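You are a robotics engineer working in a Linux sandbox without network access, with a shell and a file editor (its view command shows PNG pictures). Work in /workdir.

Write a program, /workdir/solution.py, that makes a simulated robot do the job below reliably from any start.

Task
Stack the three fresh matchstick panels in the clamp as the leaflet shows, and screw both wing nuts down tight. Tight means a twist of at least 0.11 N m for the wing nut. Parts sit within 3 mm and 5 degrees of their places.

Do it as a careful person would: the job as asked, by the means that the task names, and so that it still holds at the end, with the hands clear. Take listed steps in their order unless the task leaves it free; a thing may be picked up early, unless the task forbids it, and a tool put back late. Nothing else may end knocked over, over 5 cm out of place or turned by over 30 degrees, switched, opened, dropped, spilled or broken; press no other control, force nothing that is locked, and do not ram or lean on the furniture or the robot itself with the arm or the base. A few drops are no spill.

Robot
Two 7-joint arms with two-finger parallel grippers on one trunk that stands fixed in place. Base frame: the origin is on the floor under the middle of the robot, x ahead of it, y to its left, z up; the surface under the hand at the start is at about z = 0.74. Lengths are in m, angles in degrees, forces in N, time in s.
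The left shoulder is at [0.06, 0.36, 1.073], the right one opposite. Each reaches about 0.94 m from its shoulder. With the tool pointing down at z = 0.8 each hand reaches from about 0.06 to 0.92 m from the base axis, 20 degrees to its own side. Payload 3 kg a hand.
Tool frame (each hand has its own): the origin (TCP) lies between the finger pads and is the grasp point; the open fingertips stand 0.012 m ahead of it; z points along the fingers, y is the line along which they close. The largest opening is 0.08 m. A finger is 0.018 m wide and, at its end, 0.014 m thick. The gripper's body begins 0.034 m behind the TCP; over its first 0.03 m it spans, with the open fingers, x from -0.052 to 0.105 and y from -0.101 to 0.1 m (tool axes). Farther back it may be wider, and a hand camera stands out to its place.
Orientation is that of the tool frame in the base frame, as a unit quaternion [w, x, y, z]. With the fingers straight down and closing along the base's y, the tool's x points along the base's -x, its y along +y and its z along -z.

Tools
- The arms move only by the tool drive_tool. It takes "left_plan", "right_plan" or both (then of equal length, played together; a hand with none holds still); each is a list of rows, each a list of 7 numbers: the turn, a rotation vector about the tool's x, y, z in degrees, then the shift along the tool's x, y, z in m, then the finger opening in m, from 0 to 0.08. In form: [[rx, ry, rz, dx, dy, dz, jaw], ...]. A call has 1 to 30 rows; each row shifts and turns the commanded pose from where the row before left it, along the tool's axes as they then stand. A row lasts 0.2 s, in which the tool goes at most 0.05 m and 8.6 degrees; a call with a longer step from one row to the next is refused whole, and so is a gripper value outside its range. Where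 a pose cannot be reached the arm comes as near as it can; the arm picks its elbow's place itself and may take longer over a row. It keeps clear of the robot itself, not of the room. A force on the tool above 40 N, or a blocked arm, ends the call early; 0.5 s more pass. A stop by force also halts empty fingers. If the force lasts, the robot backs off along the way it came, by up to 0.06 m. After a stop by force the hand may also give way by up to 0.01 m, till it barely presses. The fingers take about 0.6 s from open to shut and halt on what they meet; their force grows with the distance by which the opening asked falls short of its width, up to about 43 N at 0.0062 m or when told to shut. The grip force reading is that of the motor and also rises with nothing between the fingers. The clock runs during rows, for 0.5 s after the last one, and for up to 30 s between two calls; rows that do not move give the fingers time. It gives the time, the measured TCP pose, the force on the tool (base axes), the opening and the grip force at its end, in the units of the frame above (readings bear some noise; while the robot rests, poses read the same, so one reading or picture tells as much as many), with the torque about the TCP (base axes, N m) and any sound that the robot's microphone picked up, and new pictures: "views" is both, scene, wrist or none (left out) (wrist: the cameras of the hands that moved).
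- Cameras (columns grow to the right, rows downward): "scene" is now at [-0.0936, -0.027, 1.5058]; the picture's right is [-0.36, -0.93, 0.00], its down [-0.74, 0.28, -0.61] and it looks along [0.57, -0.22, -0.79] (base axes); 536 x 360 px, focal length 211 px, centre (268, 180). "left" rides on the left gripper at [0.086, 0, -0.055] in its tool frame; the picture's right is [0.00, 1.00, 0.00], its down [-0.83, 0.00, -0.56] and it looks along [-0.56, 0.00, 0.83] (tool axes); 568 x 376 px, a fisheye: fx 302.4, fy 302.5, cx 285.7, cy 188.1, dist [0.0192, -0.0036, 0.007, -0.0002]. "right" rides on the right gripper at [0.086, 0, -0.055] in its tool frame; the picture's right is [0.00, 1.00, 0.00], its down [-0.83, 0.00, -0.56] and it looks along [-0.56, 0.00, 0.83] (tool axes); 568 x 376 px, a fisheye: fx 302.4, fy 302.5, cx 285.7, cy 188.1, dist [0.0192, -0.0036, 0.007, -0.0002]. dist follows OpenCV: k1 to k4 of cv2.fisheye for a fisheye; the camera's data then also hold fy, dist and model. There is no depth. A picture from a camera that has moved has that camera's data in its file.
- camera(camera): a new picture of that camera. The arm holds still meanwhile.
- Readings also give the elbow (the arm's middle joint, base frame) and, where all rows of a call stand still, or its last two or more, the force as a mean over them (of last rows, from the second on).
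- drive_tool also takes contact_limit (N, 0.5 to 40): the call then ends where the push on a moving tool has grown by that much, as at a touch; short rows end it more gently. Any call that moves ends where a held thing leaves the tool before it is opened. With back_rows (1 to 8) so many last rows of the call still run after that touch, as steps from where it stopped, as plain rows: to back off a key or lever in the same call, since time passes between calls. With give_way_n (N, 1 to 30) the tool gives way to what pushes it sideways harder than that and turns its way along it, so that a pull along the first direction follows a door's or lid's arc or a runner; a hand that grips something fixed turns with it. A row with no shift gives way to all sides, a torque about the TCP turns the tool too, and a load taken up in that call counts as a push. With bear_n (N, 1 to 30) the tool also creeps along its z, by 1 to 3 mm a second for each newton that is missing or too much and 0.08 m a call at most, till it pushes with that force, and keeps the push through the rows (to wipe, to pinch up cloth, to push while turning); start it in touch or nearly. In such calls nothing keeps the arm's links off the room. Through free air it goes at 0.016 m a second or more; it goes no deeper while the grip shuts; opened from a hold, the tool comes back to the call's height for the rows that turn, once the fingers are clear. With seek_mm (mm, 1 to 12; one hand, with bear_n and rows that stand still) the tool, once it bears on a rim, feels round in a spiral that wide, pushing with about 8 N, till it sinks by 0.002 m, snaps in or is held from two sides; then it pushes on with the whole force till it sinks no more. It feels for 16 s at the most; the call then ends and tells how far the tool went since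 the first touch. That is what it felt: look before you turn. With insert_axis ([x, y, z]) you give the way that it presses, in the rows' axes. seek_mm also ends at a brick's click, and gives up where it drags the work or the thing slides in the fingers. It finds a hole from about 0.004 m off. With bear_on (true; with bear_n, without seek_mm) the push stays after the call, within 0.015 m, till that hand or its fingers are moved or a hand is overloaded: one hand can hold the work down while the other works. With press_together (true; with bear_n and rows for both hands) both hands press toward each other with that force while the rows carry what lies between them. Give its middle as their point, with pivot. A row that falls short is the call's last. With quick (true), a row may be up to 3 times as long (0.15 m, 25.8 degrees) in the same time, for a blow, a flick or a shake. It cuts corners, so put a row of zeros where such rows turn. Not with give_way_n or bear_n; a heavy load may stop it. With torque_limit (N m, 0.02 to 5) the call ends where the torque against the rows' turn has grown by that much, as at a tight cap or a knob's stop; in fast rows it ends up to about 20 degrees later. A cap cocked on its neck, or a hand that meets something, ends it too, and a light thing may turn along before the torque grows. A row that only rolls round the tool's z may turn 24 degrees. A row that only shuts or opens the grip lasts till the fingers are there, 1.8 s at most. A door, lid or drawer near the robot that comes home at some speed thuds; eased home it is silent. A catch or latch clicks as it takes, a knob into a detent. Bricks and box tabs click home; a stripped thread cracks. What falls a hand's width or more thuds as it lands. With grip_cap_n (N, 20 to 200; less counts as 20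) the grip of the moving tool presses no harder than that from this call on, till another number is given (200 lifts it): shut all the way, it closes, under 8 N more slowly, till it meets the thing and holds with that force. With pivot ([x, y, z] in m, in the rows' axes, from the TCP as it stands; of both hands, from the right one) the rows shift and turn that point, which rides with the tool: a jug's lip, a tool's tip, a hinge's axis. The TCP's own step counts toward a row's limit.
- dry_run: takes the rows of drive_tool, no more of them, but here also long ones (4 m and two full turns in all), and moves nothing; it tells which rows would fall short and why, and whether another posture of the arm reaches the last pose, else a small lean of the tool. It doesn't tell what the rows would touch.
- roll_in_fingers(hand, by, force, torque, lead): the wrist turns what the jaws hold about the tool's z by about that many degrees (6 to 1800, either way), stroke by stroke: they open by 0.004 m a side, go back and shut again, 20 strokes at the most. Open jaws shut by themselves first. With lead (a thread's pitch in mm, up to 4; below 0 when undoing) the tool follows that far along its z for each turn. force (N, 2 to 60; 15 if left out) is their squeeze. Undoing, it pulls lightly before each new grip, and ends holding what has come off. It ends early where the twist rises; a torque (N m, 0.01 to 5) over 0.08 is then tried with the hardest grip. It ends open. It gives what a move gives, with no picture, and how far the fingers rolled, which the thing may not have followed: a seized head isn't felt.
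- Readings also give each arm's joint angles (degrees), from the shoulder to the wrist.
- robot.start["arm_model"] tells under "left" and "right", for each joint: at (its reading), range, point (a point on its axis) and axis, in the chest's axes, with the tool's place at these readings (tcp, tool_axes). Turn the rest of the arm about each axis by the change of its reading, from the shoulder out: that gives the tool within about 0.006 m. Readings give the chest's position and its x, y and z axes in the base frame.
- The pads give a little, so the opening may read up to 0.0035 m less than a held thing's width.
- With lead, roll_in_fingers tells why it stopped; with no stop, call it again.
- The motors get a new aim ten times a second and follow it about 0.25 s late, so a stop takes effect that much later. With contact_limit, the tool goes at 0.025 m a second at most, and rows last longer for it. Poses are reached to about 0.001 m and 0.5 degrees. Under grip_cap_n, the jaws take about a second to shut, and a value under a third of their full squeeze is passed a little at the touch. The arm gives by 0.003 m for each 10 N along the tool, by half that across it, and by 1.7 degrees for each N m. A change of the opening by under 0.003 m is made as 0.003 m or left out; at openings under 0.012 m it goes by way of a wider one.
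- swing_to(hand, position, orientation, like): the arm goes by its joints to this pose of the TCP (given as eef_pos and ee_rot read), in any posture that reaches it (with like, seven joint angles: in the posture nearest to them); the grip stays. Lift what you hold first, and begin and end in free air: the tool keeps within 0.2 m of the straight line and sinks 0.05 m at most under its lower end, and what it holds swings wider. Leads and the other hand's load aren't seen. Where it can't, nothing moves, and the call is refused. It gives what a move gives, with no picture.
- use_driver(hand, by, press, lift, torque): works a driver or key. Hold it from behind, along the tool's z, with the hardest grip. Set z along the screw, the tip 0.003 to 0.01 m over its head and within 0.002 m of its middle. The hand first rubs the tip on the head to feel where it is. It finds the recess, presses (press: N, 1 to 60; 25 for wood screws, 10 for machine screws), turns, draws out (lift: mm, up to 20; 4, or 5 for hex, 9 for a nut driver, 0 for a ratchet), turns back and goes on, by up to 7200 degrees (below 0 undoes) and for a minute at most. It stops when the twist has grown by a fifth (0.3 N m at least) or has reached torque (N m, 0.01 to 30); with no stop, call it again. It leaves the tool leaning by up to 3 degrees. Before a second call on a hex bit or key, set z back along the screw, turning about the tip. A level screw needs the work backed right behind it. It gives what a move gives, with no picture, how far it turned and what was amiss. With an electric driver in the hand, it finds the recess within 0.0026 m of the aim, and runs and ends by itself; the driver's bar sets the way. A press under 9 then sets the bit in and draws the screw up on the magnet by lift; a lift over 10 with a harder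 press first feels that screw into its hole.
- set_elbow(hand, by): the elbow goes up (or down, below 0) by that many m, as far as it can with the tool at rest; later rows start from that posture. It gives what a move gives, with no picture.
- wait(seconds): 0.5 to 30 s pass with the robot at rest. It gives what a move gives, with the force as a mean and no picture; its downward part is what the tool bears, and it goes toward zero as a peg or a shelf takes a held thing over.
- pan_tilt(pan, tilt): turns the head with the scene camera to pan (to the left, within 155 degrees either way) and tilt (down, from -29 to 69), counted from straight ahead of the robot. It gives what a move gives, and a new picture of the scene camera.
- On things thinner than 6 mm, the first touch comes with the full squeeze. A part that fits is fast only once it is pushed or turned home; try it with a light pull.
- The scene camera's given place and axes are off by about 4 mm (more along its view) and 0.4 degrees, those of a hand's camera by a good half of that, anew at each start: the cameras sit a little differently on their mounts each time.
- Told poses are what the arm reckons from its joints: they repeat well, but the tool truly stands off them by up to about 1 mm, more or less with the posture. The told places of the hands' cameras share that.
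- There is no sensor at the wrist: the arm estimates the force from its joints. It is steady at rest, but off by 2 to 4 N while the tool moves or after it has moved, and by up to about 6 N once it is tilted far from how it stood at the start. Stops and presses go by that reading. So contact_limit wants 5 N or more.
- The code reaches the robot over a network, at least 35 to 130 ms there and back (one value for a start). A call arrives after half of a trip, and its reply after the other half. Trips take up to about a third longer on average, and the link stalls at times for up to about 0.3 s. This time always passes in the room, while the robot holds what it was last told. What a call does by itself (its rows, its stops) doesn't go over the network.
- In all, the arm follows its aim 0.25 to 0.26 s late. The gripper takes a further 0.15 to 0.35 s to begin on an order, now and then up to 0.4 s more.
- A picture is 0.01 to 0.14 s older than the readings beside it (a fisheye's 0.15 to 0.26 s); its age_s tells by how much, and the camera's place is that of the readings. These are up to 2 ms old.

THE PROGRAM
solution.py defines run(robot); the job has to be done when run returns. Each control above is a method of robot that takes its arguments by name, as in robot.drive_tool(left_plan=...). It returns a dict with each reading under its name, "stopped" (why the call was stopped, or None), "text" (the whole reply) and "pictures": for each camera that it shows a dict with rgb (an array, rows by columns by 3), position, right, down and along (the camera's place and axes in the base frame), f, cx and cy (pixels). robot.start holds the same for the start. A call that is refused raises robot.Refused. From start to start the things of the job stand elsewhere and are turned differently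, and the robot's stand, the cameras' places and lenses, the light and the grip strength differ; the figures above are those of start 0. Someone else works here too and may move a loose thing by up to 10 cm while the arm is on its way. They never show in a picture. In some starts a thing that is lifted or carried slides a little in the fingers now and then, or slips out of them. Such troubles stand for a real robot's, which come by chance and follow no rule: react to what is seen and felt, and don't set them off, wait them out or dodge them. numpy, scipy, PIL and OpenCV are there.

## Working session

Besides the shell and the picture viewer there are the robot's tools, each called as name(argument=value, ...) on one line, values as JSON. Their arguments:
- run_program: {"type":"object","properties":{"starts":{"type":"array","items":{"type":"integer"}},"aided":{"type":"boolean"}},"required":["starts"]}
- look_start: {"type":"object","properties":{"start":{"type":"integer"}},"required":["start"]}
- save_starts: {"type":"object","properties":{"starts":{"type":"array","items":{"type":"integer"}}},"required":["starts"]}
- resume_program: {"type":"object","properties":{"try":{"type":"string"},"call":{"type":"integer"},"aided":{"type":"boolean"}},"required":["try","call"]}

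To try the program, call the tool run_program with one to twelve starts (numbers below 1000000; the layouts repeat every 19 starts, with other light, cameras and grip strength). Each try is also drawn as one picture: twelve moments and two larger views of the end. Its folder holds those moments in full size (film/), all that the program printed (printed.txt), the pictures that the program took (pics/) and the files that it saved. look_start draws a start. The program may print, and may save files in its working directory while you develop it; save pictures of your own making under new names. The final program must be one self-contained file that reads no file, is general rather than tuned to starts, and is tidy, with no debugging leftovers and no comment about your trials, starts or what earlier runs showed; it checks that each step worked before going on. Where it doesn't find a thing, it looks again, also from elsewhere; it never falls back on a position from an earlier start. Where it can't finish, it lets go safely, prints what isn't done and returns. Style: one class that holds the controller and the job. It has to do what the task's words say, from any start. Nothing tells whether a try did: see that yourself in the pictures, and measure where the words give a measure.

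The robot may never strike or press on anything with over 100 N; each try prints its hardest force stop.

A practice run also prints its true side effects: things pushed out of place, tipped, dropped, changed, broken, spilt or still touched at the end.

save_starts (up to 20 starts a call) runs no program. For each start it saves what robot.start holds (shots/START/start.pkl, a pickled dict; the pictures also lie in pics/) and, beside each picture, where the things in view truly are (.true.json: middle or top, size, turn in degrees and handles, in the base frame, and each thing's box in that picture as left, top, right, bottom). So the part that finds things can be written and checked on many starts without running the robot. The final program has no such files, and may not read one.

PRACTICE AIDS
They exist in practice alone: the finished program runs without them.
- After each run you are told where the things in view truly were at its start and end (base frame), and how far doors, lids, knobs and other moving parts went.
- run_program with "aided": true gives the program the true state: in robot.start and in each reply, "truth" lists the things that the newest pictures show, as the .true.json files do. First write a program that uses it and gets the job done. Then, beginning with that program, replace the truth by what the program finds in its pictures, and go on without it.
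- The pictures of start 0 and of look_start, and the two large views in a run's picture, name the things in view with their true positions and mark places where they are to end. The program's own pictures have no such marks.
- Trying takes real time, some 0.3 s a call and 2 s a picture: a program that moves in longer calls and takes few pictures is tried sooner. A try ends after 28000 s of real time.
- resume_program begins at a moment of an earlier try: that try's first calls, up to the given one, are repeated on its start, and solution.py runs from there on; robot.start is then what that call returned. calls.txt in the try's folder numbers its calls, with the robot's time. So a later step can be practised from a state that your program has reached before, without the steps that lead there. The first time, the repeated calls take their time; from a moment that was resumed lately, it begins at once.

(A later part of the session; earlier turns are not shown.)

run_program(starts=[0,2,3,5,8,11,14,17], aided=true)

```text
start 0: the program ran to its end; ended at 2159 s after 952 calls; force stops 0; side effects: none; picture: runs/037_start0/film.png
truly, at the start (base frame, m): fresh panel middle [0.614, 0.065, 0.766], turned -90.0 degrees; caul middle [0.534, -0.41, 0.767], turned -90.0 degrees; fresh panel middle [0.524, 0.065, 0.766], turned -90.0 degrees; caul middle [0.444, -0.41, 0.767], turned -90.0 degrees; fresh panel middle [0.434, 0.065, 0.766], turned -90.0 degrees; clamp beam middle [0.609, -0.5, 0.761], turned -89.0 degrees; collar middle [0.636, -0.229, 0.757], turned 120.0 degrees; collar middle [0.706, -0.312, 0.745], turned 169.0 degrees; wing nut middle [0.345, -0.172, 0.748], turned 90.0 degrees; wing nut middle [0.378, -0.234, 0.762],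 turned 47.0 degrees; clamp bed middle [0.539, -0.17, 0.803], turned -90.0 degrees; clamp kit board middle [0.524, -0.17, 0.751], turned -90.0 degrees; clamp kit leaflet middle [0.834, -0.187, 0.873], turned -84.0 degrees
truly, at the end (base frame, m): fresh panel middle [0.539, -0.168, 0.79], turned -90.0 degrees; caul middle [0.538, -0.17, 0.781], turned 90.0 degrees; fresh panel middle [0.539, -0.17, 0.773], turned -90.0 degrees; caul middle [0.538, -0.17, 0.799], turned -90.0 degrees; fresh panel middle [0.539, -0.169, 0.807], turned 90.0 degrees; clamp beam middle [0.539, -0.171, 0.82], turned -90.0 degrees; collar middle [0.539, -0.098, 0.835], turned 52.0 degrees; collar middle [0.538, -0.242, 0.835], turned -144.0 degrees; wing nut middle [0.539, -0.098, 0.851], turned -82.0 degrees; wing nut middle [0.539, -0.242, 0.851], turned 60.0 degrees; rubbing cork middle [0.369, -0.732, 0.771], turned -90.0 degrees; burnisher middle [0.439, -0.732, 0.779], turned -90.0 degrees; stain bottle middle [0.514, -0.732, 0.778], turned -90.0 degrees; oil bottle middle [0.447, -0.812, 0.775], turned -90.0 degrees; wax tin middle [0.369, -0.812, 0.76], turned -90.0 degrees; wax brush middle [0.519, -0.812, 0.785], turned -90.0 degrees
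Setback: dropped on purpose.
Setback: there was no room to grip the panel.
Setback: there was no room to grip the nut.
Setback: dropped on purpose.
Setback: dropped on purpose.
Setback: there was no room to grip the panel.
Setback: dropped on purpose.
Setback: dropped on purpose.
Setback: dropped on purpose.
Setback: dropped on purpose.
The stack is clamped and both wing nuts are tight.
calls 952 pics 234 real 2325

start 2: the program ran to its end; ended at 1412 s after 614 calls; force stops 0; side effects: none; picture: runs/037_start2/film.png
truly, at the start (base frame, m): fresh panel middle [0.664, 0.165, 0.766], turned -90.0 degrees; caul middle [0.584, -0.31, 0.767], turned -90.0 degrees; fresh panel middle [0.574, 0.165, 0.766], turned -90.0 degrees; caul middle [0.494, -0.31, 0.767], turned -90.0 degrees; fresh panel middle [0.484, 0.165, 0.766], turned -90.0 degrees; clamp beam middle [0.66, -0.303, 0.761], turned -80.0 degrees; collar middle [0.645, 0.263, 0.757], turned -14.0 degrees; collar middle [0.687, 0.053, 0.757], turned -180.0 degrees; wing nut middle [0.439, 0.131, 0.762], turned -94.0 degrees; wing nut middle [0.675, -0.098, 0.762], turned -151.0 degrees; clamp bed middle [0.589, -0.07, 0.803], turned -90.0 degrees; clamp kit board middle [0.574, -0.07, 0.751], turned -90.0 degrees; clamp kit leaflet middle [0.874, -0.053, 0.873], turned -98.0 degrees
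truly, at the end (base frame, m): fresh panel middle [0.664, 0.165, 0.766], turned -90.0 degrees; caul middle [0.584, -0.31, 0.767], turned -90.0 degrees; fresh panel middle [0.588, -0.056, 0.791], turned -103.0 degrees; caul middle [0.494, -0.31, 0.767], turned -90.0 degrees; fresh panel middle [0.574, 0.166, 0.766], turned -91.0 degrees; clamp beam middle [0.66, -0.303, 0.761], turned -80.0 degrees; collar middle [0.645, 0.263, 0.757], turned -14.0 degrees; collar middle [0.687, 0.053, 0.757], turned -180.0 degrees; wing nut middle [0.439, 0.131, 0.762], turned -94.0 degrees; wing nut middle [0.675, -0.098, 0.762], turned -151.0 degrees; rubbing cork middle [0.419, -0.632, 0.771], turned -90.0 degrees; burnisher middle [0.489, -0.632, 0.779], turned -90.0 degrees; wax tin middle [0.419, -0.712, 0.76], turned -90.0 degrees; oil bottle middle [0.497, -0.712, 0.775], turned -90.0 degrees; stain bottle middle [0.564, -0.632, 0.778], turned -90.0 degrees; wax brush middle [0.569, -0.712, 0.785], turned -90.0 degrees
Setback: dropped on purpose.
Setback: the panel didn't go down on the stack.
Setback: the panel isn't where it was.
Setback: the panel isn't where it was.
Setback: the panel didn't go down on the stack.
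Setback: the panel isn't where it was.
Setback: the panel isn't where it was.
Setback: the panel isn't where it was.
Setback: the panel isn't where it was.
Setback: the panel isn't where it was.
Setback: the panel isn't where it was.
Setback: the panel isn't where it was.
Stopped: too many setbacks. Not done: putting on a panel, putting on a caul, putting on a panel, putting on a caul, putting on a panel, putting on a beam, putting on a collar, putting on a collar, putting on a nut, putting on a nut.
calls 614 pics 174 real 1825

start 3: the program ran to its end; ended at 1228 s after 464 calls; force stops 0; side effects: none; picture: runs/037_start3/film.png
truly, at the start (base frame, m): fresh panel middle [0.564, 0.065, 0.766], turned -90.0 degrees; caul middle [0.484, -0.41, 0.767], turned -90.0 degrees; fresh panel middle [0.474, 0.065, 0.766], turned -90.0 degrees; caul middle [0.394, -0.41, 0.767], turned -90.0 degrees; fresh panel middle [0.384, 0.065, 0.766], turned -90.0 degrees; clamp beam middle [0.609, -0.502, 0.761], turned -173.0 degrees; collar middle [0.399, -0.218, 0.757], turned -88.0 degrees; collar middle [0.586, -0.119, 0.757], turned -67.0 degrees; wing nut middle [0.438, -0.035, 0.762], turned 130.0 degrees; wing nut middle [0.595, -0.04, 0.762], turned -31.0 degrees; clamp kit leaflet middle [0.759, -0.101, 0.873], turned -92.0 degrees; clamp bed middle [0.489, -0.17, 0.803], turned -90.0 degrees; clamp kit board middle [0.474, -0.17, 0.751], turned -90.0 degrees
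truly, at the end (base frame, m): fresh panel middle [0.564, 0.065, 0.766], turned -90.0 degrees; caul middle [0.484, -0.41, 0.767], turned -90.0 degrees; fresh panel middle [0.474, 0.065, 0.766], turned -90.0 degrees; caul middle [0.394, -0.41, 0.767], turned -90.0 degrees; fresh panel middle [0.645, -0.167, 0.751], turned -90.0 degrees; clamp beam middle [0.609, -0.502, 0.761], turned -173.0 degrees; collar middle [0.399, -0.218, 0.757], turned -89.0 degrees; collar middle [0.595, -0.329, 0.757], turned 106.0 degrees; wing nut middle [0.438, -0.035, 0.762], turned 130.0 degrees; wing nut middle [0.595, -0.04, 0.762], turned -32.0 degrees; burnisher middle [0.389, -0.732, 0.779], turned -90.0 degrees; rubbing cork middle [0.319, -0.732, 0.771], turned -90.0 degrees; stain bottle middle [0.464, -0.732, 0.778], turned -90.0 degrees; wax brush middle [0.469, -0.812, 0.785], turned -90.0 degrees; oil bottle middle [0.397, -0.812, 0.775], turned -90.0 degrees; wax tin middle [0.319, -0.812, 0.76], turned -90.0 degrees
Setback: dropped on purpose.
Setback: there was no room to grip the panel.
Setback: there was no room to grip the panel.
Setback: there was no room to grip the panel.
Setback: there was no room to grip the panel.
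Setback: there was no room to grip the panel.
Setback: there was no room to grip the panel.
Setback: there was no room to grip the panel.
Setback: there was no room to grip the panel.
Setback: there was no room to grip the panel.
Setback: there was no room to grip the panel.
Setback: there was no room to grip the panel.
Stopped: too many setbacks. Not done: putting on a panel, putting on a caul, putting on a panel, putting on a caul, putting on a panel, putting on a beam, putting on a collar, putting on a collar, putting on a nut, putting on a nut.
calls 464 pics 163 real 1526

start 5: the program ran to its end; ended at 1868 s after 885 calls; force stops 0; side effects: none; picture: runs/037_start5/film.png
truly, at the start (base frame, m): fresh panel middle [0.564, 0.165, 0.766], turned -90.0 degrees; caul middle [0.484, -0.31, 0.767], turned -90.0 degrees; fresh panel middle [0.474, 0.165, 0.766], turned -90.0 degrees; caul middle [0.394, -0.31, 0.767], turned -90.0 degrees; fresh panel middle [0.384, 0.165, 0.766], turned -90.0 degrees; clamp beam middle [0.567, -0.396, 0.761], turned -75.0 degrees; collar middle [0.577, 0.053, 0.757], turned 157.0 degrees; collar middle [0.367, -0.017, 0.757], turned 69.0 degrees; wing nut middle [0.329, 0.105, 0.762], turned 60.0 degrees; wing nut middle [0.347, -0.103, 0.762], turned 107.0 degrees; clamp kit leaflet middle [0.789, -0.06, 0.873], turned -103.0 degrees; clamp bed middle [0.489, -0.07, 0.803], turned -90.0 degrees; clamp kit board middle [0.474, -0.07, 0.751], turned -90.0 degrees
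truly, at the end (base frame, m): fresh panel middle [0.489, -0.07, 0.773], turned -90.0 degrees; caul middle [0.489, -0.07, 0.781], turned -91.0 degrees; fresh panel middle [0.489, -0.069, 0.79], turned -91.0 degrees; caul middle [0.489, -0.069, 0.799], turned -90.0 degrees; fresh panel middle [0.489, -0.071, 0.807], turned -91.0 degrees; clamp beam middle [0.488, -0.07, 0.82], turned -90.0 degrees; collar middle [0.49, 0.003, 0.834], turned -78.0 degrees; collar middle [0.488, -0.142, 0.835], turned 96.0 degrees; wing nut middle [0.489, -0.142, 0.851], turned 86.0 degrees; wing nut middle [0.489, 0.002, 0.85], turned 58.0 degrees; burnisher middle [0.389, -0.632, 0.779], turned -90.0 degrees; rubbing cork middle [0.319, -0.632, 0.771], turned -90.0 degrees; stain bottle middle [0.464, -0.632, 0.778], turned -90.0 degrees; wax brush middle [0.469, -0.712, 0.785], turned -90.0 degrees; oil bottle middle [0.397, -0.712, 0.775], turned -90.0 degrees; wax tin middle [0.319, -0.712, 0.76], turned -90.0 degrees
Setback: dropped on purpose.
Setback: dropped on purpose.
Setback: dropped on purpose.
Setback: the beam has moved.
Setback: the beam slipped in the fingers.
Setback: dropped on purpose.
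Setback: dropped on purpose.
Setback: dropped on purpose.
The stack is clamped and both wing nuts are tight.
calls 885 pics 201 real 2193

start 8: the program ran to its end; ended at 3137 s after 1667 calls; force stops 0; side effects: none; picture: runs/037_start8/film.png
truly, at the start (base frame, m): fresh panel middle [0.564, 0.165, 0.766], turned -90.0 degrees; caul middle [0.484, -0.31, 0.767], turned -90.0 degrees; fresh panel middle [0.474, 0.165, 0.766], turned -90.0 degrees; caul middle [0.394, -0.31, 0.767], turned -90.0 degrees; fresh panel middle [0.384, 0.165, 0.766], turned -90.0 degrees; clamp beam middle [0.574, -0.31, 0.761], turned -90.0 degrees; collar middle [0.328, -0.12, 0.757], turned 154.0 degrees; collar middle [0.613, 0.015, 0.757], turned -95.0 degrees; wing nut middle [0.387, -0.035, 0.762], turned 132.0 degrees; wing nut middle [0.435, 0.059, 0.762], turned 121.0 degrees; clamp kit leaflet middle [0.779, -0.101, 0.873], turned -84.0 degrees; clamp bed middle [0.489, -0.07, 0.803], turned -90.0 degrees; clamp kit board middle [0.474, -0.07, 0.751], turned -90.0 degrees
truly, at the end (base frame, m): fresh panel middle [0.506, -0.093, 0.782], turned -98.0 degrees; caul middle [0.506, -0.092, 0.79], turned -98.0 degrees; fresh panel middle [0.474, 0.165, 0.766], turned -90.0 degrees; caul middle [0.396, -0.31, 0.767], turned -87.0 degrees; fresh panel middle [0.507, -0.092, 0.799], turned -98.0 degrees; clamp beam middle [0.574, -0.31, 0.761], turned -90.0 degrees; collar middle [0.328, -0.12, 0.757], turned 154.0 degrees; collar middle [0.613, 0.015, 0.757], turned -95.0 degrees; wing nut middle [0.386, -0.035, 0.762], turned 131.0 degrees; wing nut middle [0.435, 0.059, 0.762], turned 121.0 degrees; burnisher middle [0.389, -0.632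, 0.779], turned -90.0 degrees; rubbing cork middle [0.319, -0.632, 0.771], turned -90.0 degrees; stain bottle middle [0.464, -0.632, 0.778], turned -90.0 degrees; wax brush middle [0.469, -0.712, 0.785], turned -90.0 degrees; oil bottle middle [0.397, -0.712, 0.775], turned -90.0 degrees; wax tin middle [0.319, -0.712, 0.76], turned -90.0 degrees
Setback: dropped on purpose.
Setback: there was no room to grip the panel.
Setback: there was no room to grip the panel.
Setback: dropped on purpose.
Setback: dropped on purpose.
Setback: the caul didn't go down on the stack.
Setback: the clamp's bed isn't where it was.
Setback: the caul didn't go down on the stack.
Setback: the clamp's bed isn't where it was.
Setback: the caul didn't go down on the stack.
Setback: the caul didn't go down on the stack.
Setback: the caul didn't go down on the stack.
Setback: the caul didn't go down on the stack.
Setback: the caul didn't go down on the stack.
Setback: the caul didn't go down on the stack.
Setback: the caul didn't go down on the stack.
Stopped: too many setbacks. Not done: putting on a caul, putting on a panel, putting on a beam, putting on a collar, putting on a collar, putting on a nut, putting on a nut.
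calls 1667 pics 318 real 3269

start 11: the program ran to its end; ended at 2121 s after 923 calls; force stops 0; side effects: clamp collar on the floor; picture: runs/037_start11/film.png
truly, at the start (base frame, m): fresh panel middle [0.564, 0.015, 0.766], turned -90.0 degrees; caul middle [0.484, -0.46, 0.767], turned -90.0 degrees; fresh panel middle [0.474, 0.015, 0.766], turned -90.0 degrees; caul middle [0.394, -0.46, 0.767], turned -90.0 degrees; fresh panel middle [0.384, 0.015, 0.766], turned -90.0 degrees; clamp beam middle [0.572, -0.439, 0.761], turned -105.0 degrees; collar middle [0.405, -0.295, 0.757], turned -7.0 degrees; collar middle [0.348, -0.254, 0.757], turned -40.0 degrees; wing nut middle [0.333, -0.134, 0.762], turned -36.0 degrees; wing nut middle [0.311, -0.417, 0.75], turned 67.0 degrees; clamp bed middle [0.489, -0.22, 0.803], turned -90.0 degrees; clamp kit board middle [0.474, -0.22, 0.751], turned -90.0 degrees; clamp kit leaflet middle [0.767, -0.203, 0.873], turned -96.0 degrees
truly, at the end (base frame, m): fresh panel middle [0.488, -0.218, 0.791], turned -90.0 degrees; caul middle [0.489, -0.22, 0.8], turned -90.0 degrees; fresh panel middle [0.488, -0.219, 0.774], turned -90.0 degrees; caul middle [0.489, -0.219, 0.782], turned -90.0 degrees; fresh panel middle [0.489, -0.218, 0.809], turned -90.0 degrees; clamp beam middle [0.488, -0.22, 0.821], turned -90.0 degrees; collar middle [0.488, -0.148, 0.836], turned 41.0 degrees; wing nut middle [0.333, -0.134, 0.762], turned -36.0 degrees; wing nut middle [0.311, -0.417, 0.75], turned 67.0 degrees; burnisher middle [0.389, -0.782, 0.779], turned -90.0 degrees; rubbing cork middle [0.319, -0.782, 0.771], turned -90.0 degrees; stain bottle middle [0.464, -0.782, 0.778],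 turned -90.0 degrees; wax brush middle [0.469, -0.862, 0.785], turned -90.0 degrees; oil bottle middle [0.397, -0.862, 0.775], turned -90.0 degrees; wax tin middle [0.319, -0.862, 0.76], turned -90.0 degrees; beech block middle [0.584, -0.795, 0.754], turned -90.0 degrees
Setback: dropped on purpose.
Setback: the panel sits badly in the fingers.
Setback: dropped on purpose.
Setback: dropped on purpose.
Setback: dropped on purpose.
Setback: dropped on purpose.
Setback: the collar isn't where it was.
Setback: the collar isn't where it was.
Setback: the collar isn't where it was.
Setback: the collar isn't where it was.
Setback: the collar isn't where it was.
Setback: there was no room to grip the collar.
Setback: the collar isn't where it was.
Setback: the collar isn't where it was.
Setback: the collar isn't where it was.
Setback: the collar isn't where it was.
Setback: the collar isn't where it was.
Stopped: too many setbacks. Not done: putting on a collar, putting on a nut, putting on a nut.
calls 923 pics 307 real 2211

start 14: the program ran to its end; ended at 1151 s after 430 calls; force stops 0; side effects: none; picture: runs/037_start14/film.png
truly, at the start (base frame, m): fresh panel middle [0.564, 0.115, 0.766], turned -90.0 degrees; caul middle [0.484, -0.36, 0.767], turned -90.0 degrees; fresh panel middle [0.474, 0.115, 0.766], turned -90.0 degrees; caul middle [0.394, -0.36, 0.767], turned -90.0 degrees; fresh panel middle [0.384, 0.115, 0.766], turned -90.0 degrees; clamp beam middle [0.629, -0.416, 0.76], turned -8.0 degrees; collar middle [0.312, 0.157, 0.745], turned -47.0 degrees; collar middle [0.609, -0.11, 0.757], turned 137.0 degrees; wing nut middle [0.588, -0.181, 0.762], turned -2.0 degrees; wing nut middle [0.61, -0.053, 0.762],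 turned 130.0 degrees; clamp kit leaflet middle [0.782, -0.12, 0.873], turned -100.0 degrees; clamp bed middle [0.489, -0.12, 0.803], turned -90.0 degrees; clamp kit board middle [0.474, -0.12, 0.751], turned -90.0 degrees
truly, at the end (base frame, m): fresh panel middle [0.564, 0.115, 0.766], turned -90.0 degrees; caul middle [0.484, -0.36, 0.767], turned -90.0 degrees; fresh panel middle [0.474, 0.115, 0.766], turned -90.0 degrees; caul middle [0.394, -0.36, 0.767], turned -90.0 degrees; fresh panel middle [0.384, 0.115, 0.766], turned -90.0 degrees; clamp beam middle [0.629, -0.416, 0.76], turned -8.0 degrees; collar middle [0.312, 0.157, 0.745], turned -47.0 degrees; collar middle [0.609, -0.11, 0.757], turned 137.0 degrees; wing nut middle [0.588, -0.181, 0.762], turned -2.0 degrees; wing nut middle [0.61, -0.053, 0.762], turned 130.0 degrees; burnisher middle [0.389, -0.682, 0.779], turned -90.0 degrees; rubbing cork middle [0.319, -0.682, 0.771], turned -90.0 degrees; stain bottle middle [0.464, -0.682, 0.778], turned -90.0 degrees; wax brush middle [0.469, -0.762, 0.785], turned -90.0 degrees; oil bottle middle [0.397, -0.762, 0.775], turned -90.0 degrees; wax tin middle [0.319, -0.762, 0.76], turned -90.0 degrees
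Setback: the fingers missed the beam.
Setback: the beam isn't where it was.
Setback: the beam isn't where it was.
Setback: the beam isn't where it was.
Setback: the hand met something on its way to the beam.
Setback: the fingers missed the beam.
Setback: the fingers missed the beam.
Setback: the fingers missed the beam.
Setback: the beam isn't where it was.
Setback: the beam isn't where it was.
Setback: the beam isn't where it was.
Setback: the beam isn't where it was.
Stopped: too many setbacks. Not done: putting on a panel, putting on a caul, putting on a panel, putting on a caul, putting on a panel, putting on a beam, putting on a collar, putting on a collar, putting on a nut, putting on a nut.
calls 430 pics 162 real 1435

start 17: the program ran to its end; ended at 1412 s after 537 calls; force stops 0; side effects: none; picture: runs/037_start17/film.png
truly, at the start (base frame, m): fresh panel middle [0.564, 0.015, 0.766], turned -90.0 degrees; caul middle [0.484, -0.46, 0.767], turned -90.0 degrees; fresh panel middle [0.474, 0.015, 0.766], turned -90.0 degrees; caul middle [0.394, -0.46, 0.767], turned -90.0 degrees; fresh panel middle [0.384, 0.015, 0.766], turned -90.0 degrees; clamp beam middle [0.597, -0.463, 0.761], turned -105.0 degrees; collar middle [0.568, -0.324, 0.757], turned -18.0 degrees; collar middle [0.312, -0.325, 0.745], turned 168.0 degrees; wing nut middle [0.352, -0.211, 0.762], turned 38.0 degrees; wing nut middle [0.394, -0.121, 0.762], turned 59.0 degrees; clamp bed middle [0.489, -0.22, 0.803], turned -90.0 degrees; clamp kit board middle [0.474, -0.22, 0.751], turned -90.0 degrees; clamp kit leaflet middle [0.772, -0.237, 0.873], turned -94.0 degrees
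truly, at the end (base frame, m): fresh panel middle [0.565, 0.015, 0.766], turned -90.0 degrees; caul middle [0.652, -0.262, 0.745], turned -94.0 degrees; fresh panel middle [0.488, -0.22, 0.774], turned -90.0 degrees; caul middle [0.394, -0.46, 0.767], turned -90.0 degrees; fresh panel middle [0.384, 0.015, 0.766], turned -90.0 degrees; clamp beam middle [0.597, -0.463, 0.761], turned -105.0 degrees; collar middle [0.568, -0.324, 0.757], turned -18.0 degrees; collar middle [0.312, -0.325, 0.745], turned 168.0 degrees; wing nut middle [0.352, -0.211, 0.762], turned 38.0 degrees; wing nut middle [0.394, -0.121, 0.762], turned 59.0 degrees; burnisher middle [0.389, -0.782, 0.779], turned -90.0 degrees; rubbing cork middle [0.319, -0.782, 0.771], turned -90.0 degrees; stain bottle middle [0.464, -0.782, 0.778], turned -90.0 degrees; wax brush middle [0.469, -0.862, 0.785], turned -90.0 degrees; oil bottle middle [0.397, -0.862, 0.775], turned -90.0 degrees; wax tin middle [0.319, -0.862, 0.76], turned -90.0 degrees
Setback: dropped on purpose.
Setback: dropped on purpose.
Setback: there was no room to grip the caul.
Setback: there was no room to grip the caul.
Setback: there was no room to grip the caul.
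Setback: there was no room to grip the caul.
Setback: there was no room to grip the caul.
Setback: there was no room to grip the caul.
Setback: there was no room to grip the caul.
Setback: there was no room to grip the caul.
Setback: there was no room to grip the caul.
Setback: there was no room to grip the caul.
Setback: there was no room to grip the caul.
Stopped: too many setbacks. Not done: putting on a caul, putting on a panel, putting on a caul, putting on a panel, putting on a beam, putting on a collar, putting on a collar, putting on a nut, putting on a nut.
calls 537 pics 194 real 1712
```

```bash
cd /workdir; ls; wc -l src/*.py; cat dev/mk.sh dev/mki.sh dev/sn.sh; cat src/00_head.py src/10_geom.py
```

```text
__pycache__
data
dev
pics
runs
shots
solution.py
src
src_032
src_034
start0
   79 src/00_head.py
  145 src/10_geom.py
  187 src/20_vision.py
  299 src/30_find.py
  174 src/40_move.py
  159 src/50_world.py
  265 src/60_grip.py
  247 src/70_job.py
 1555 total
#!/bin/bash
cd /workdir; cat src/*.py dev/wrap.py > solution.py; python3 -m py_compile solution.py && echo built
#!/bin/bash
cd /workdir; cat src/*.py dev/wrap.py dev/inj.py > solution.py; python3 -m py_compile solution.py && echo built; echo 0 > dev/inject.n
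#!/bin/bash
# the notes on drops and recovery, compact
for d in "$@"; do echo "## $d $(tail -n 2 $d/printed.txt | tr '\n' ' ' | cut -c1-150)"; grep -E "DROP|LANDED|FAIL|shove|claimed|put down|level False|short" $d/notes.txt | sed -E 's/ at bed frame//; s/ err \[[^]]*\] y[-0-9.]+//; s/ share [0-9.]+//; s/ +/ /g; s/truetilt/tt/; s/sink short/ss/; s/put down ([a-z]+) \([^)]*\) y[-0-9.]+ t0/pd \1/; s/LANDED [a-z]+/L/; s/\.[0-9]//g; s/, /,/g' | tr -d "'" | grep -v "L \[\]" | awk '{k=$0; sub(/^\[[0-9]+\] /,"",k); if(k!=p) printf "%s; ", ($2=="DROP"?"\n"$0:k); p=k}'; echo; done
"""Stack three matchstick panels in the clamp and screw both wing nuts down.

The leaflet's order is panel, caul, panel, caul, panel, beam, two collars, two wing nuts.
Things are found by colour and shape in the pictures of the hand cameras, and measured by
fitting their edges. Grips and ways are planned on a height map of all that was found.
Poses are 4 x 4 matrices, lengths are in m and angles in degrees. A step that fails raises
InterruptedError and is tried again; RuntimeError ends the job.
"""
import itertools
from types import SimpleNamespace

import cv2
import numpy as np
from scipy.spatial import ConvexHull
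from scipy.spatial.transform import Rotation

# The robot. With DOWN, the fingers point down and the hand camera is on the robot's side of them.
SIDE = {"left": 1, "right": -1}
OTHER = {"left": "right", "right": "left"}
SHOULDER = {"left": np.array([0.06, 0.36, 1.073]), "right": np.array([0.06, -0.36, 1.073])}
PARK = {"left": (0.38, 0.58, 1.06), "right": (0.38, -0.58, 1.06)}
PARK_JOINTS = [-35, -30, 0, 149, 0, 60, -45]
DOWN = np.diag([-1.0, 1.0, -1.0, 1.0])
TIP = 0.012
EMPTY = 0.003
TWIST_RANGE = 134

# Levels of the table, the green board on it, the rests under the slabs, the clamp's bed and its beam.
TABLE = 0.740
MAT = TABLE + 0.012
RISER = MAT + 0.010
BED = MAT + 0.018
BEAM_TOP = BED + 0.0605
MAT_COLOUR = np.array([0.875, 1.0, 0.745], np.float32)

# The kit. A part's origin is its middle, that of the bed or the board the middle of its top.
SIZE = {"panel": (0.133, 0.042, 0.0075), "caul": (0.176, 0.042, 0.010), "beam": (0.176, 0.042, 0.018),
        "collar": (0.022, 0.022, 0.011), "nut": (0.040, 0.018, 0.021), "bed": (0.190, 0.096, 0.018)}
COLOUR = {"panel": "wood", "caul": "white", "beam": "teal", "collar": "black", "nut": "brass", "bed": "wood"}
SLABS = ("panel", "caul", "beam")
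ROUND = ("collar", "nut")
BOARD = (0.84, 0.30)
LEAFLET = (0.193, 0.42, 0.265)
STUD_X, STUD_TOP, HOLE, LEAD = 0.072, 0.084, 0.0048, 0.00125
WING = ((7, 2.5), (13, 4), (20, 15), (19.3, 19.5), (17, 21), (12.5, 21), (7, 11))
ORDER = ("panel", "caul", "panel", "caul", "panel", "beam", "collar", "collar", "nut", "nut")

# The twist that the nuts are given, in N m: well over the 0.11 asked, since its reading is noisy.
# The fingers slip round a seated nut's hub by WING_PLAY before they meet its wings.
TIGHT = 0.4
WING_PLAY = 40

# The squeeze on round parts and on slabs, in N. The light one also limits the twist on a nut.
GRIP = (20, 35)

# The share of a hand camera's picture that lies above the fingers.
FINGER_ROW = 0.7

# Cell sizes of the colour charts and of the height map, and the map's corner and size.
CELL = 0.003
MAP_CELL, MAP_CORNER, MAP_SHAPE = 0.002, np.array([0.0, -0.9]), (550, 850)


class ClampJob:
    """The controller of both arms, what it knows of the table, and the job."""

    def __init__(self, robot):
        self.robot, self.state = robot, robot.start
        self.models = self.kit_models()
        self.lies = {kind: self.ways_to_lie(kind) for kind in ROUND}
        self.body, self.finger = self.hand_shape()
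        self.mount = {hand: np.eye(4) for hand in SIDE}
        self.gain = {hand: np.full(3, 1 / 110, np.float32) for hand in SIDE}
        self.jaw = {hand: 0.08 for hand in SIDE}
        self.chance = np.random.default_rng(0)
        self.board = self.leaflet = self.bed = self.held = None
        self.scenery, self.loose, self.stack, self.slack = [], [], [], []
        self.surveys = self.setbacks = 0

    # ---------------------------------------------------------------- geometry

    @staticmethod
    def pose(at=(0, 0, 0), x=0.0, y=0.0, z=0.0):
        """The pose at a place, turned about x, then y, then z."""
        pose = np.eye(4)
        pose[:3, :3] = Rotation.from_euler("xyz", [x, y, z], degrees=True).as_matrix()
        pose[:3, 3] = at
        return pose

    @staticmethod
    def moved(pose, shift=(0, 0, 0), turn=(0, 0, 0)):
        """A pose shifted, and turned about its own origin by a rotation vector, in the outer axes."""
        out = pose.copy()
        out[:3, :3] = cv2.Rodrigues(np.radians(np.array(turn, float)))[0] @ pose[:3, :3]
        out[:3, 3] += shift
        return out

    @staticmethod
    def gap(start, end):
        """The shift and the turn that take one pose to another."""
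        return end[:3, 3] - start[:3, 3], np.degrees(Rotation.from_matrix(end[:3, :3] @ start[:3, :3].T).as_rotvec())

    @staticmethod
    def apply(pose, points):
        return np.asarray(points) @ pose[:3, :3].T + pose[:3, 3]

    @staticmethod
    def yaw(pose):
        return np.degrees(np.arctan2(pose[1, 0], pose[0, 0]))

    @staticmethod
    def tilt(pose):
        return np.degrees(np.arccos(np.clip(pose[2, 2], -1, 1)))

    @staticmethod
    def box(x, y, z):
        return np.array(list(itertools.product(x, y, z)), float)

    @staticmethod
    def rod(radius, z, at=(0, 0), sides=24):
        turns = np.arange(sides) * 2 * np.pi / sides
        return np.array([(at[0] + radius * np.cos(a), at[1] + radius * np.sin(a), h) for a in turns for h in z])

    @staticmethod
    def planes(corners):
        """The faces of a convex solid: a point p is inside where all n.p + d are below zero."""
        return np.unique(ConvexHull(corners).equations.round(7), axis=0)

    @staticmethod
    def skin(corners, spacing=0.005):
        """Points all over the faces of a convex solid."""
        points = [corners]
        for a, b, c in corners[ConvexHull(corners).simplices]:
            count = int(np.linalg.norm([b - a, c - a, c - b], axis=1).max() / spacing) + 1
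            steps = np.array([(i, j) for i in range(count + 1) for j in range(count + 1 - i)]) / count
            points.append(a + steps @ (b - a, c - a))
        points = np.vstack(points)
        return points[np.unique((points / spacing).round(), axis=0, return_index=True)[1]]

    @staticmethod
    def thing(kind, pose, askew=False):
        """A thing on the table. A slab is askew if it leans on something or stands on its edge."""
        return SimpleNamespace(kind=kind, pose=pose, askew=askew)

    def model(self, solids, holes=(), spacing=0.003):
        """A union of convex solids, given as (corners, colour), with points along its edges.

        Each edge point has its direction and the normals of the two faces that meet there.
        Solids without a colour only stand in the way. A hole is (x, z of its rim, radius).
        """
        edges = []
        for corners, colour in solids:
            hull = ConvexHull(corners)
            for face, others in enumerate(hull.neighbors if colour else []):
                for k, other in enumerate(others):
                    normals = hull.equations[[face, other], :3]
                    if other > face and normals[0] @ normals[1] < 0.999:
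                        a, b = corners[np.delete(hull.simplices[face], k)]
                        length = np.linalg.norm(b - a)
                        count = int(np.ceil(length / spacing))
                        edges += [(a + (b - a) * (i + 0.5) / count, (b - a) / length, *normals, colour, False)
                                  for i in range(count)]
        for x, z, radius in holes:
            for c, s, _ in self.rod(1, [0], sides=20):
                edges.append(((x + radius * c, radius * s, z), (-s, c, 0), (0, 0, np.sign(z)), (-c, -s, 0),
                              solids[0][1], True))
        points, along, first, second, colours, rim = (np.array(column) for column in zip(*edges))
        return SimpleNamespace(points=points, along=along, first=first, second=second, colours=colours, rim=rim,
                               solids=[corners for corners, _ in solids],
                               planes=[self.planes(corners) for corners, _ in solids])

    def kit_models(self):
        """The shapes of the parts, of the bed with its studs, guide pins and cleats, and of the scenery."""
        models = {}
        for kind in SLABS:
            x, y, z = np.array(SIZE[kind]) / 2
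            holes = [] if kind == "panel" else [(a, b, HOLE) for a in (-STUD_X, STUD_X) for b in (-z, z)]
            models[kind] = self.model([(self.box((-x, x), (-y, y), (-z, z)), COLOUR[kind])], holes)
        radius, _, z = np.array(SIZE["collar"]) / 2
        models["collar"] = self.model([(self.rod(radius, (-z, z), sides=40), "black")],
                                      [(0, -z, HOLE), (0, z, HOLE)], 0.0015)
        z = SIZE["nut"][2] / 2
        wings = [np.array([(side * a / 1000, y, b / 1000 - z) for a, b in WING for y in (-0.0019, 0.0019)])
                 for side in (-1, 1)]
        models["nut"] = self.model([(solid, "brass") for solid in [self.rod(0.009, (-z, 0.011 - z), sides=32)] + wings],
                                   [(0, -z, 0.0042), (0, 0.011 - z, 0.0042)], 0.0015)
        for kind, model in models.items():
            model.cover = self.planes(self.box(*[(-half, half) for half in np.array(SIZE[kind]) / 2]))

        x, y, z = np.array(SIZE["bed"]) / (2, 2, 1)
        solids = [(self.box((-x, x), (-y, y), (-z, 0)), "wood")]
        for side in (-1, 1):
            solids += [(self.rod(0.0041, (0, STUD_TOP - 0.0005), (side * STUD_X, 0)), "steel"),
                       (self.box((-0.0665, 0.0665), (side * 0.049, side * 0.057), (-z, -0.008)), None),
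                       (self.box((side * 0.096, side * 0.104), (-0.0335, 0.0335), (-z, -0.008)), None)]
            solids += [(self.rod(0.0036, (0, 0.052), (side * 0.0475, b), 8), None) for b in (-0.026, 0.026)]
        models["bed"] = self.model(solids)
        models["bed"].cover = models["bed"].planes[0]

        x, y = np.array(BOARD) / 2
        models["board"] = self.model([(self.box((-x, x), (-y, y), (TABLE - MAT, 0)), "mat")], spacing=0.01)
        models["table"] = SimpleNamespace(solids=[self.box((-x - 0.09, x + 0.09), (-0.6, 0.6), [TABLE - MAT])])
        models["risers"] = SimpleNamespace(solids=[self.box((a - 0.005, a + 0.005), (-0.017, 0.017), [0])
                                                   for a in (-0.045, 0.045)])
        depth, width, height = np.array(LEAFLET) + (0.006, 0.04, 0.005)
        steps = [self.box((k * depth / 2 + 0.001, depth - k * depth / 2), (-width / 2, width / 2), [k * height])
                 for k in np.linspace(0, 0.99, 34)]
        models["leaflet"] = SimpleNamespace(solids=[step + (0, 0, 0.008) for step in steps],
                                            cover=self.planes(np.vstack([steps[0], steps[-1]])))
        return models

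    def hand_shape(self):
        """Points on a gripper's body, camera and wrist with a little room round them, and on its +y finger."""
        stalk = np.vstack([self.box((x - 0.005, x + 0.005), (-0.006, 0.006), (z - 0.005, z + 0.005))
                           for x, z in ((0.03, -0.096), (0.085, -0.071))])
        solids = [self.box((-0.022, 0.034), (-0.103, 0.103), (-0.1, -0.032)),
                  self.box((-0.054, -0.02), (-0.018, 0.018), (-0.09, -0.043)),
                  self.box((0.076, 0.114), (-0.015, 0.015), (-0.088, -0.047)), stalk]
        wrist = [self.box((-0.048, 0.048), (-0.09, 0.09), (-0.15, -0.1)), self.rod(0.095, (-0.25, -0.152))]
        body = [self.skin(solid, 0.007) for solid in solids] + [self.skin(solid, 0.014) for solid in wrist]
        finger = np.vstack([self.box((-0.009, 0.009), (0, 0.014), (-0.008, TIP)),
                            self.box((-0.011, 0.011), (0, 0.03), [-0.034])])
        return np.vstack(body), self.skin(finger, 0.004)
```

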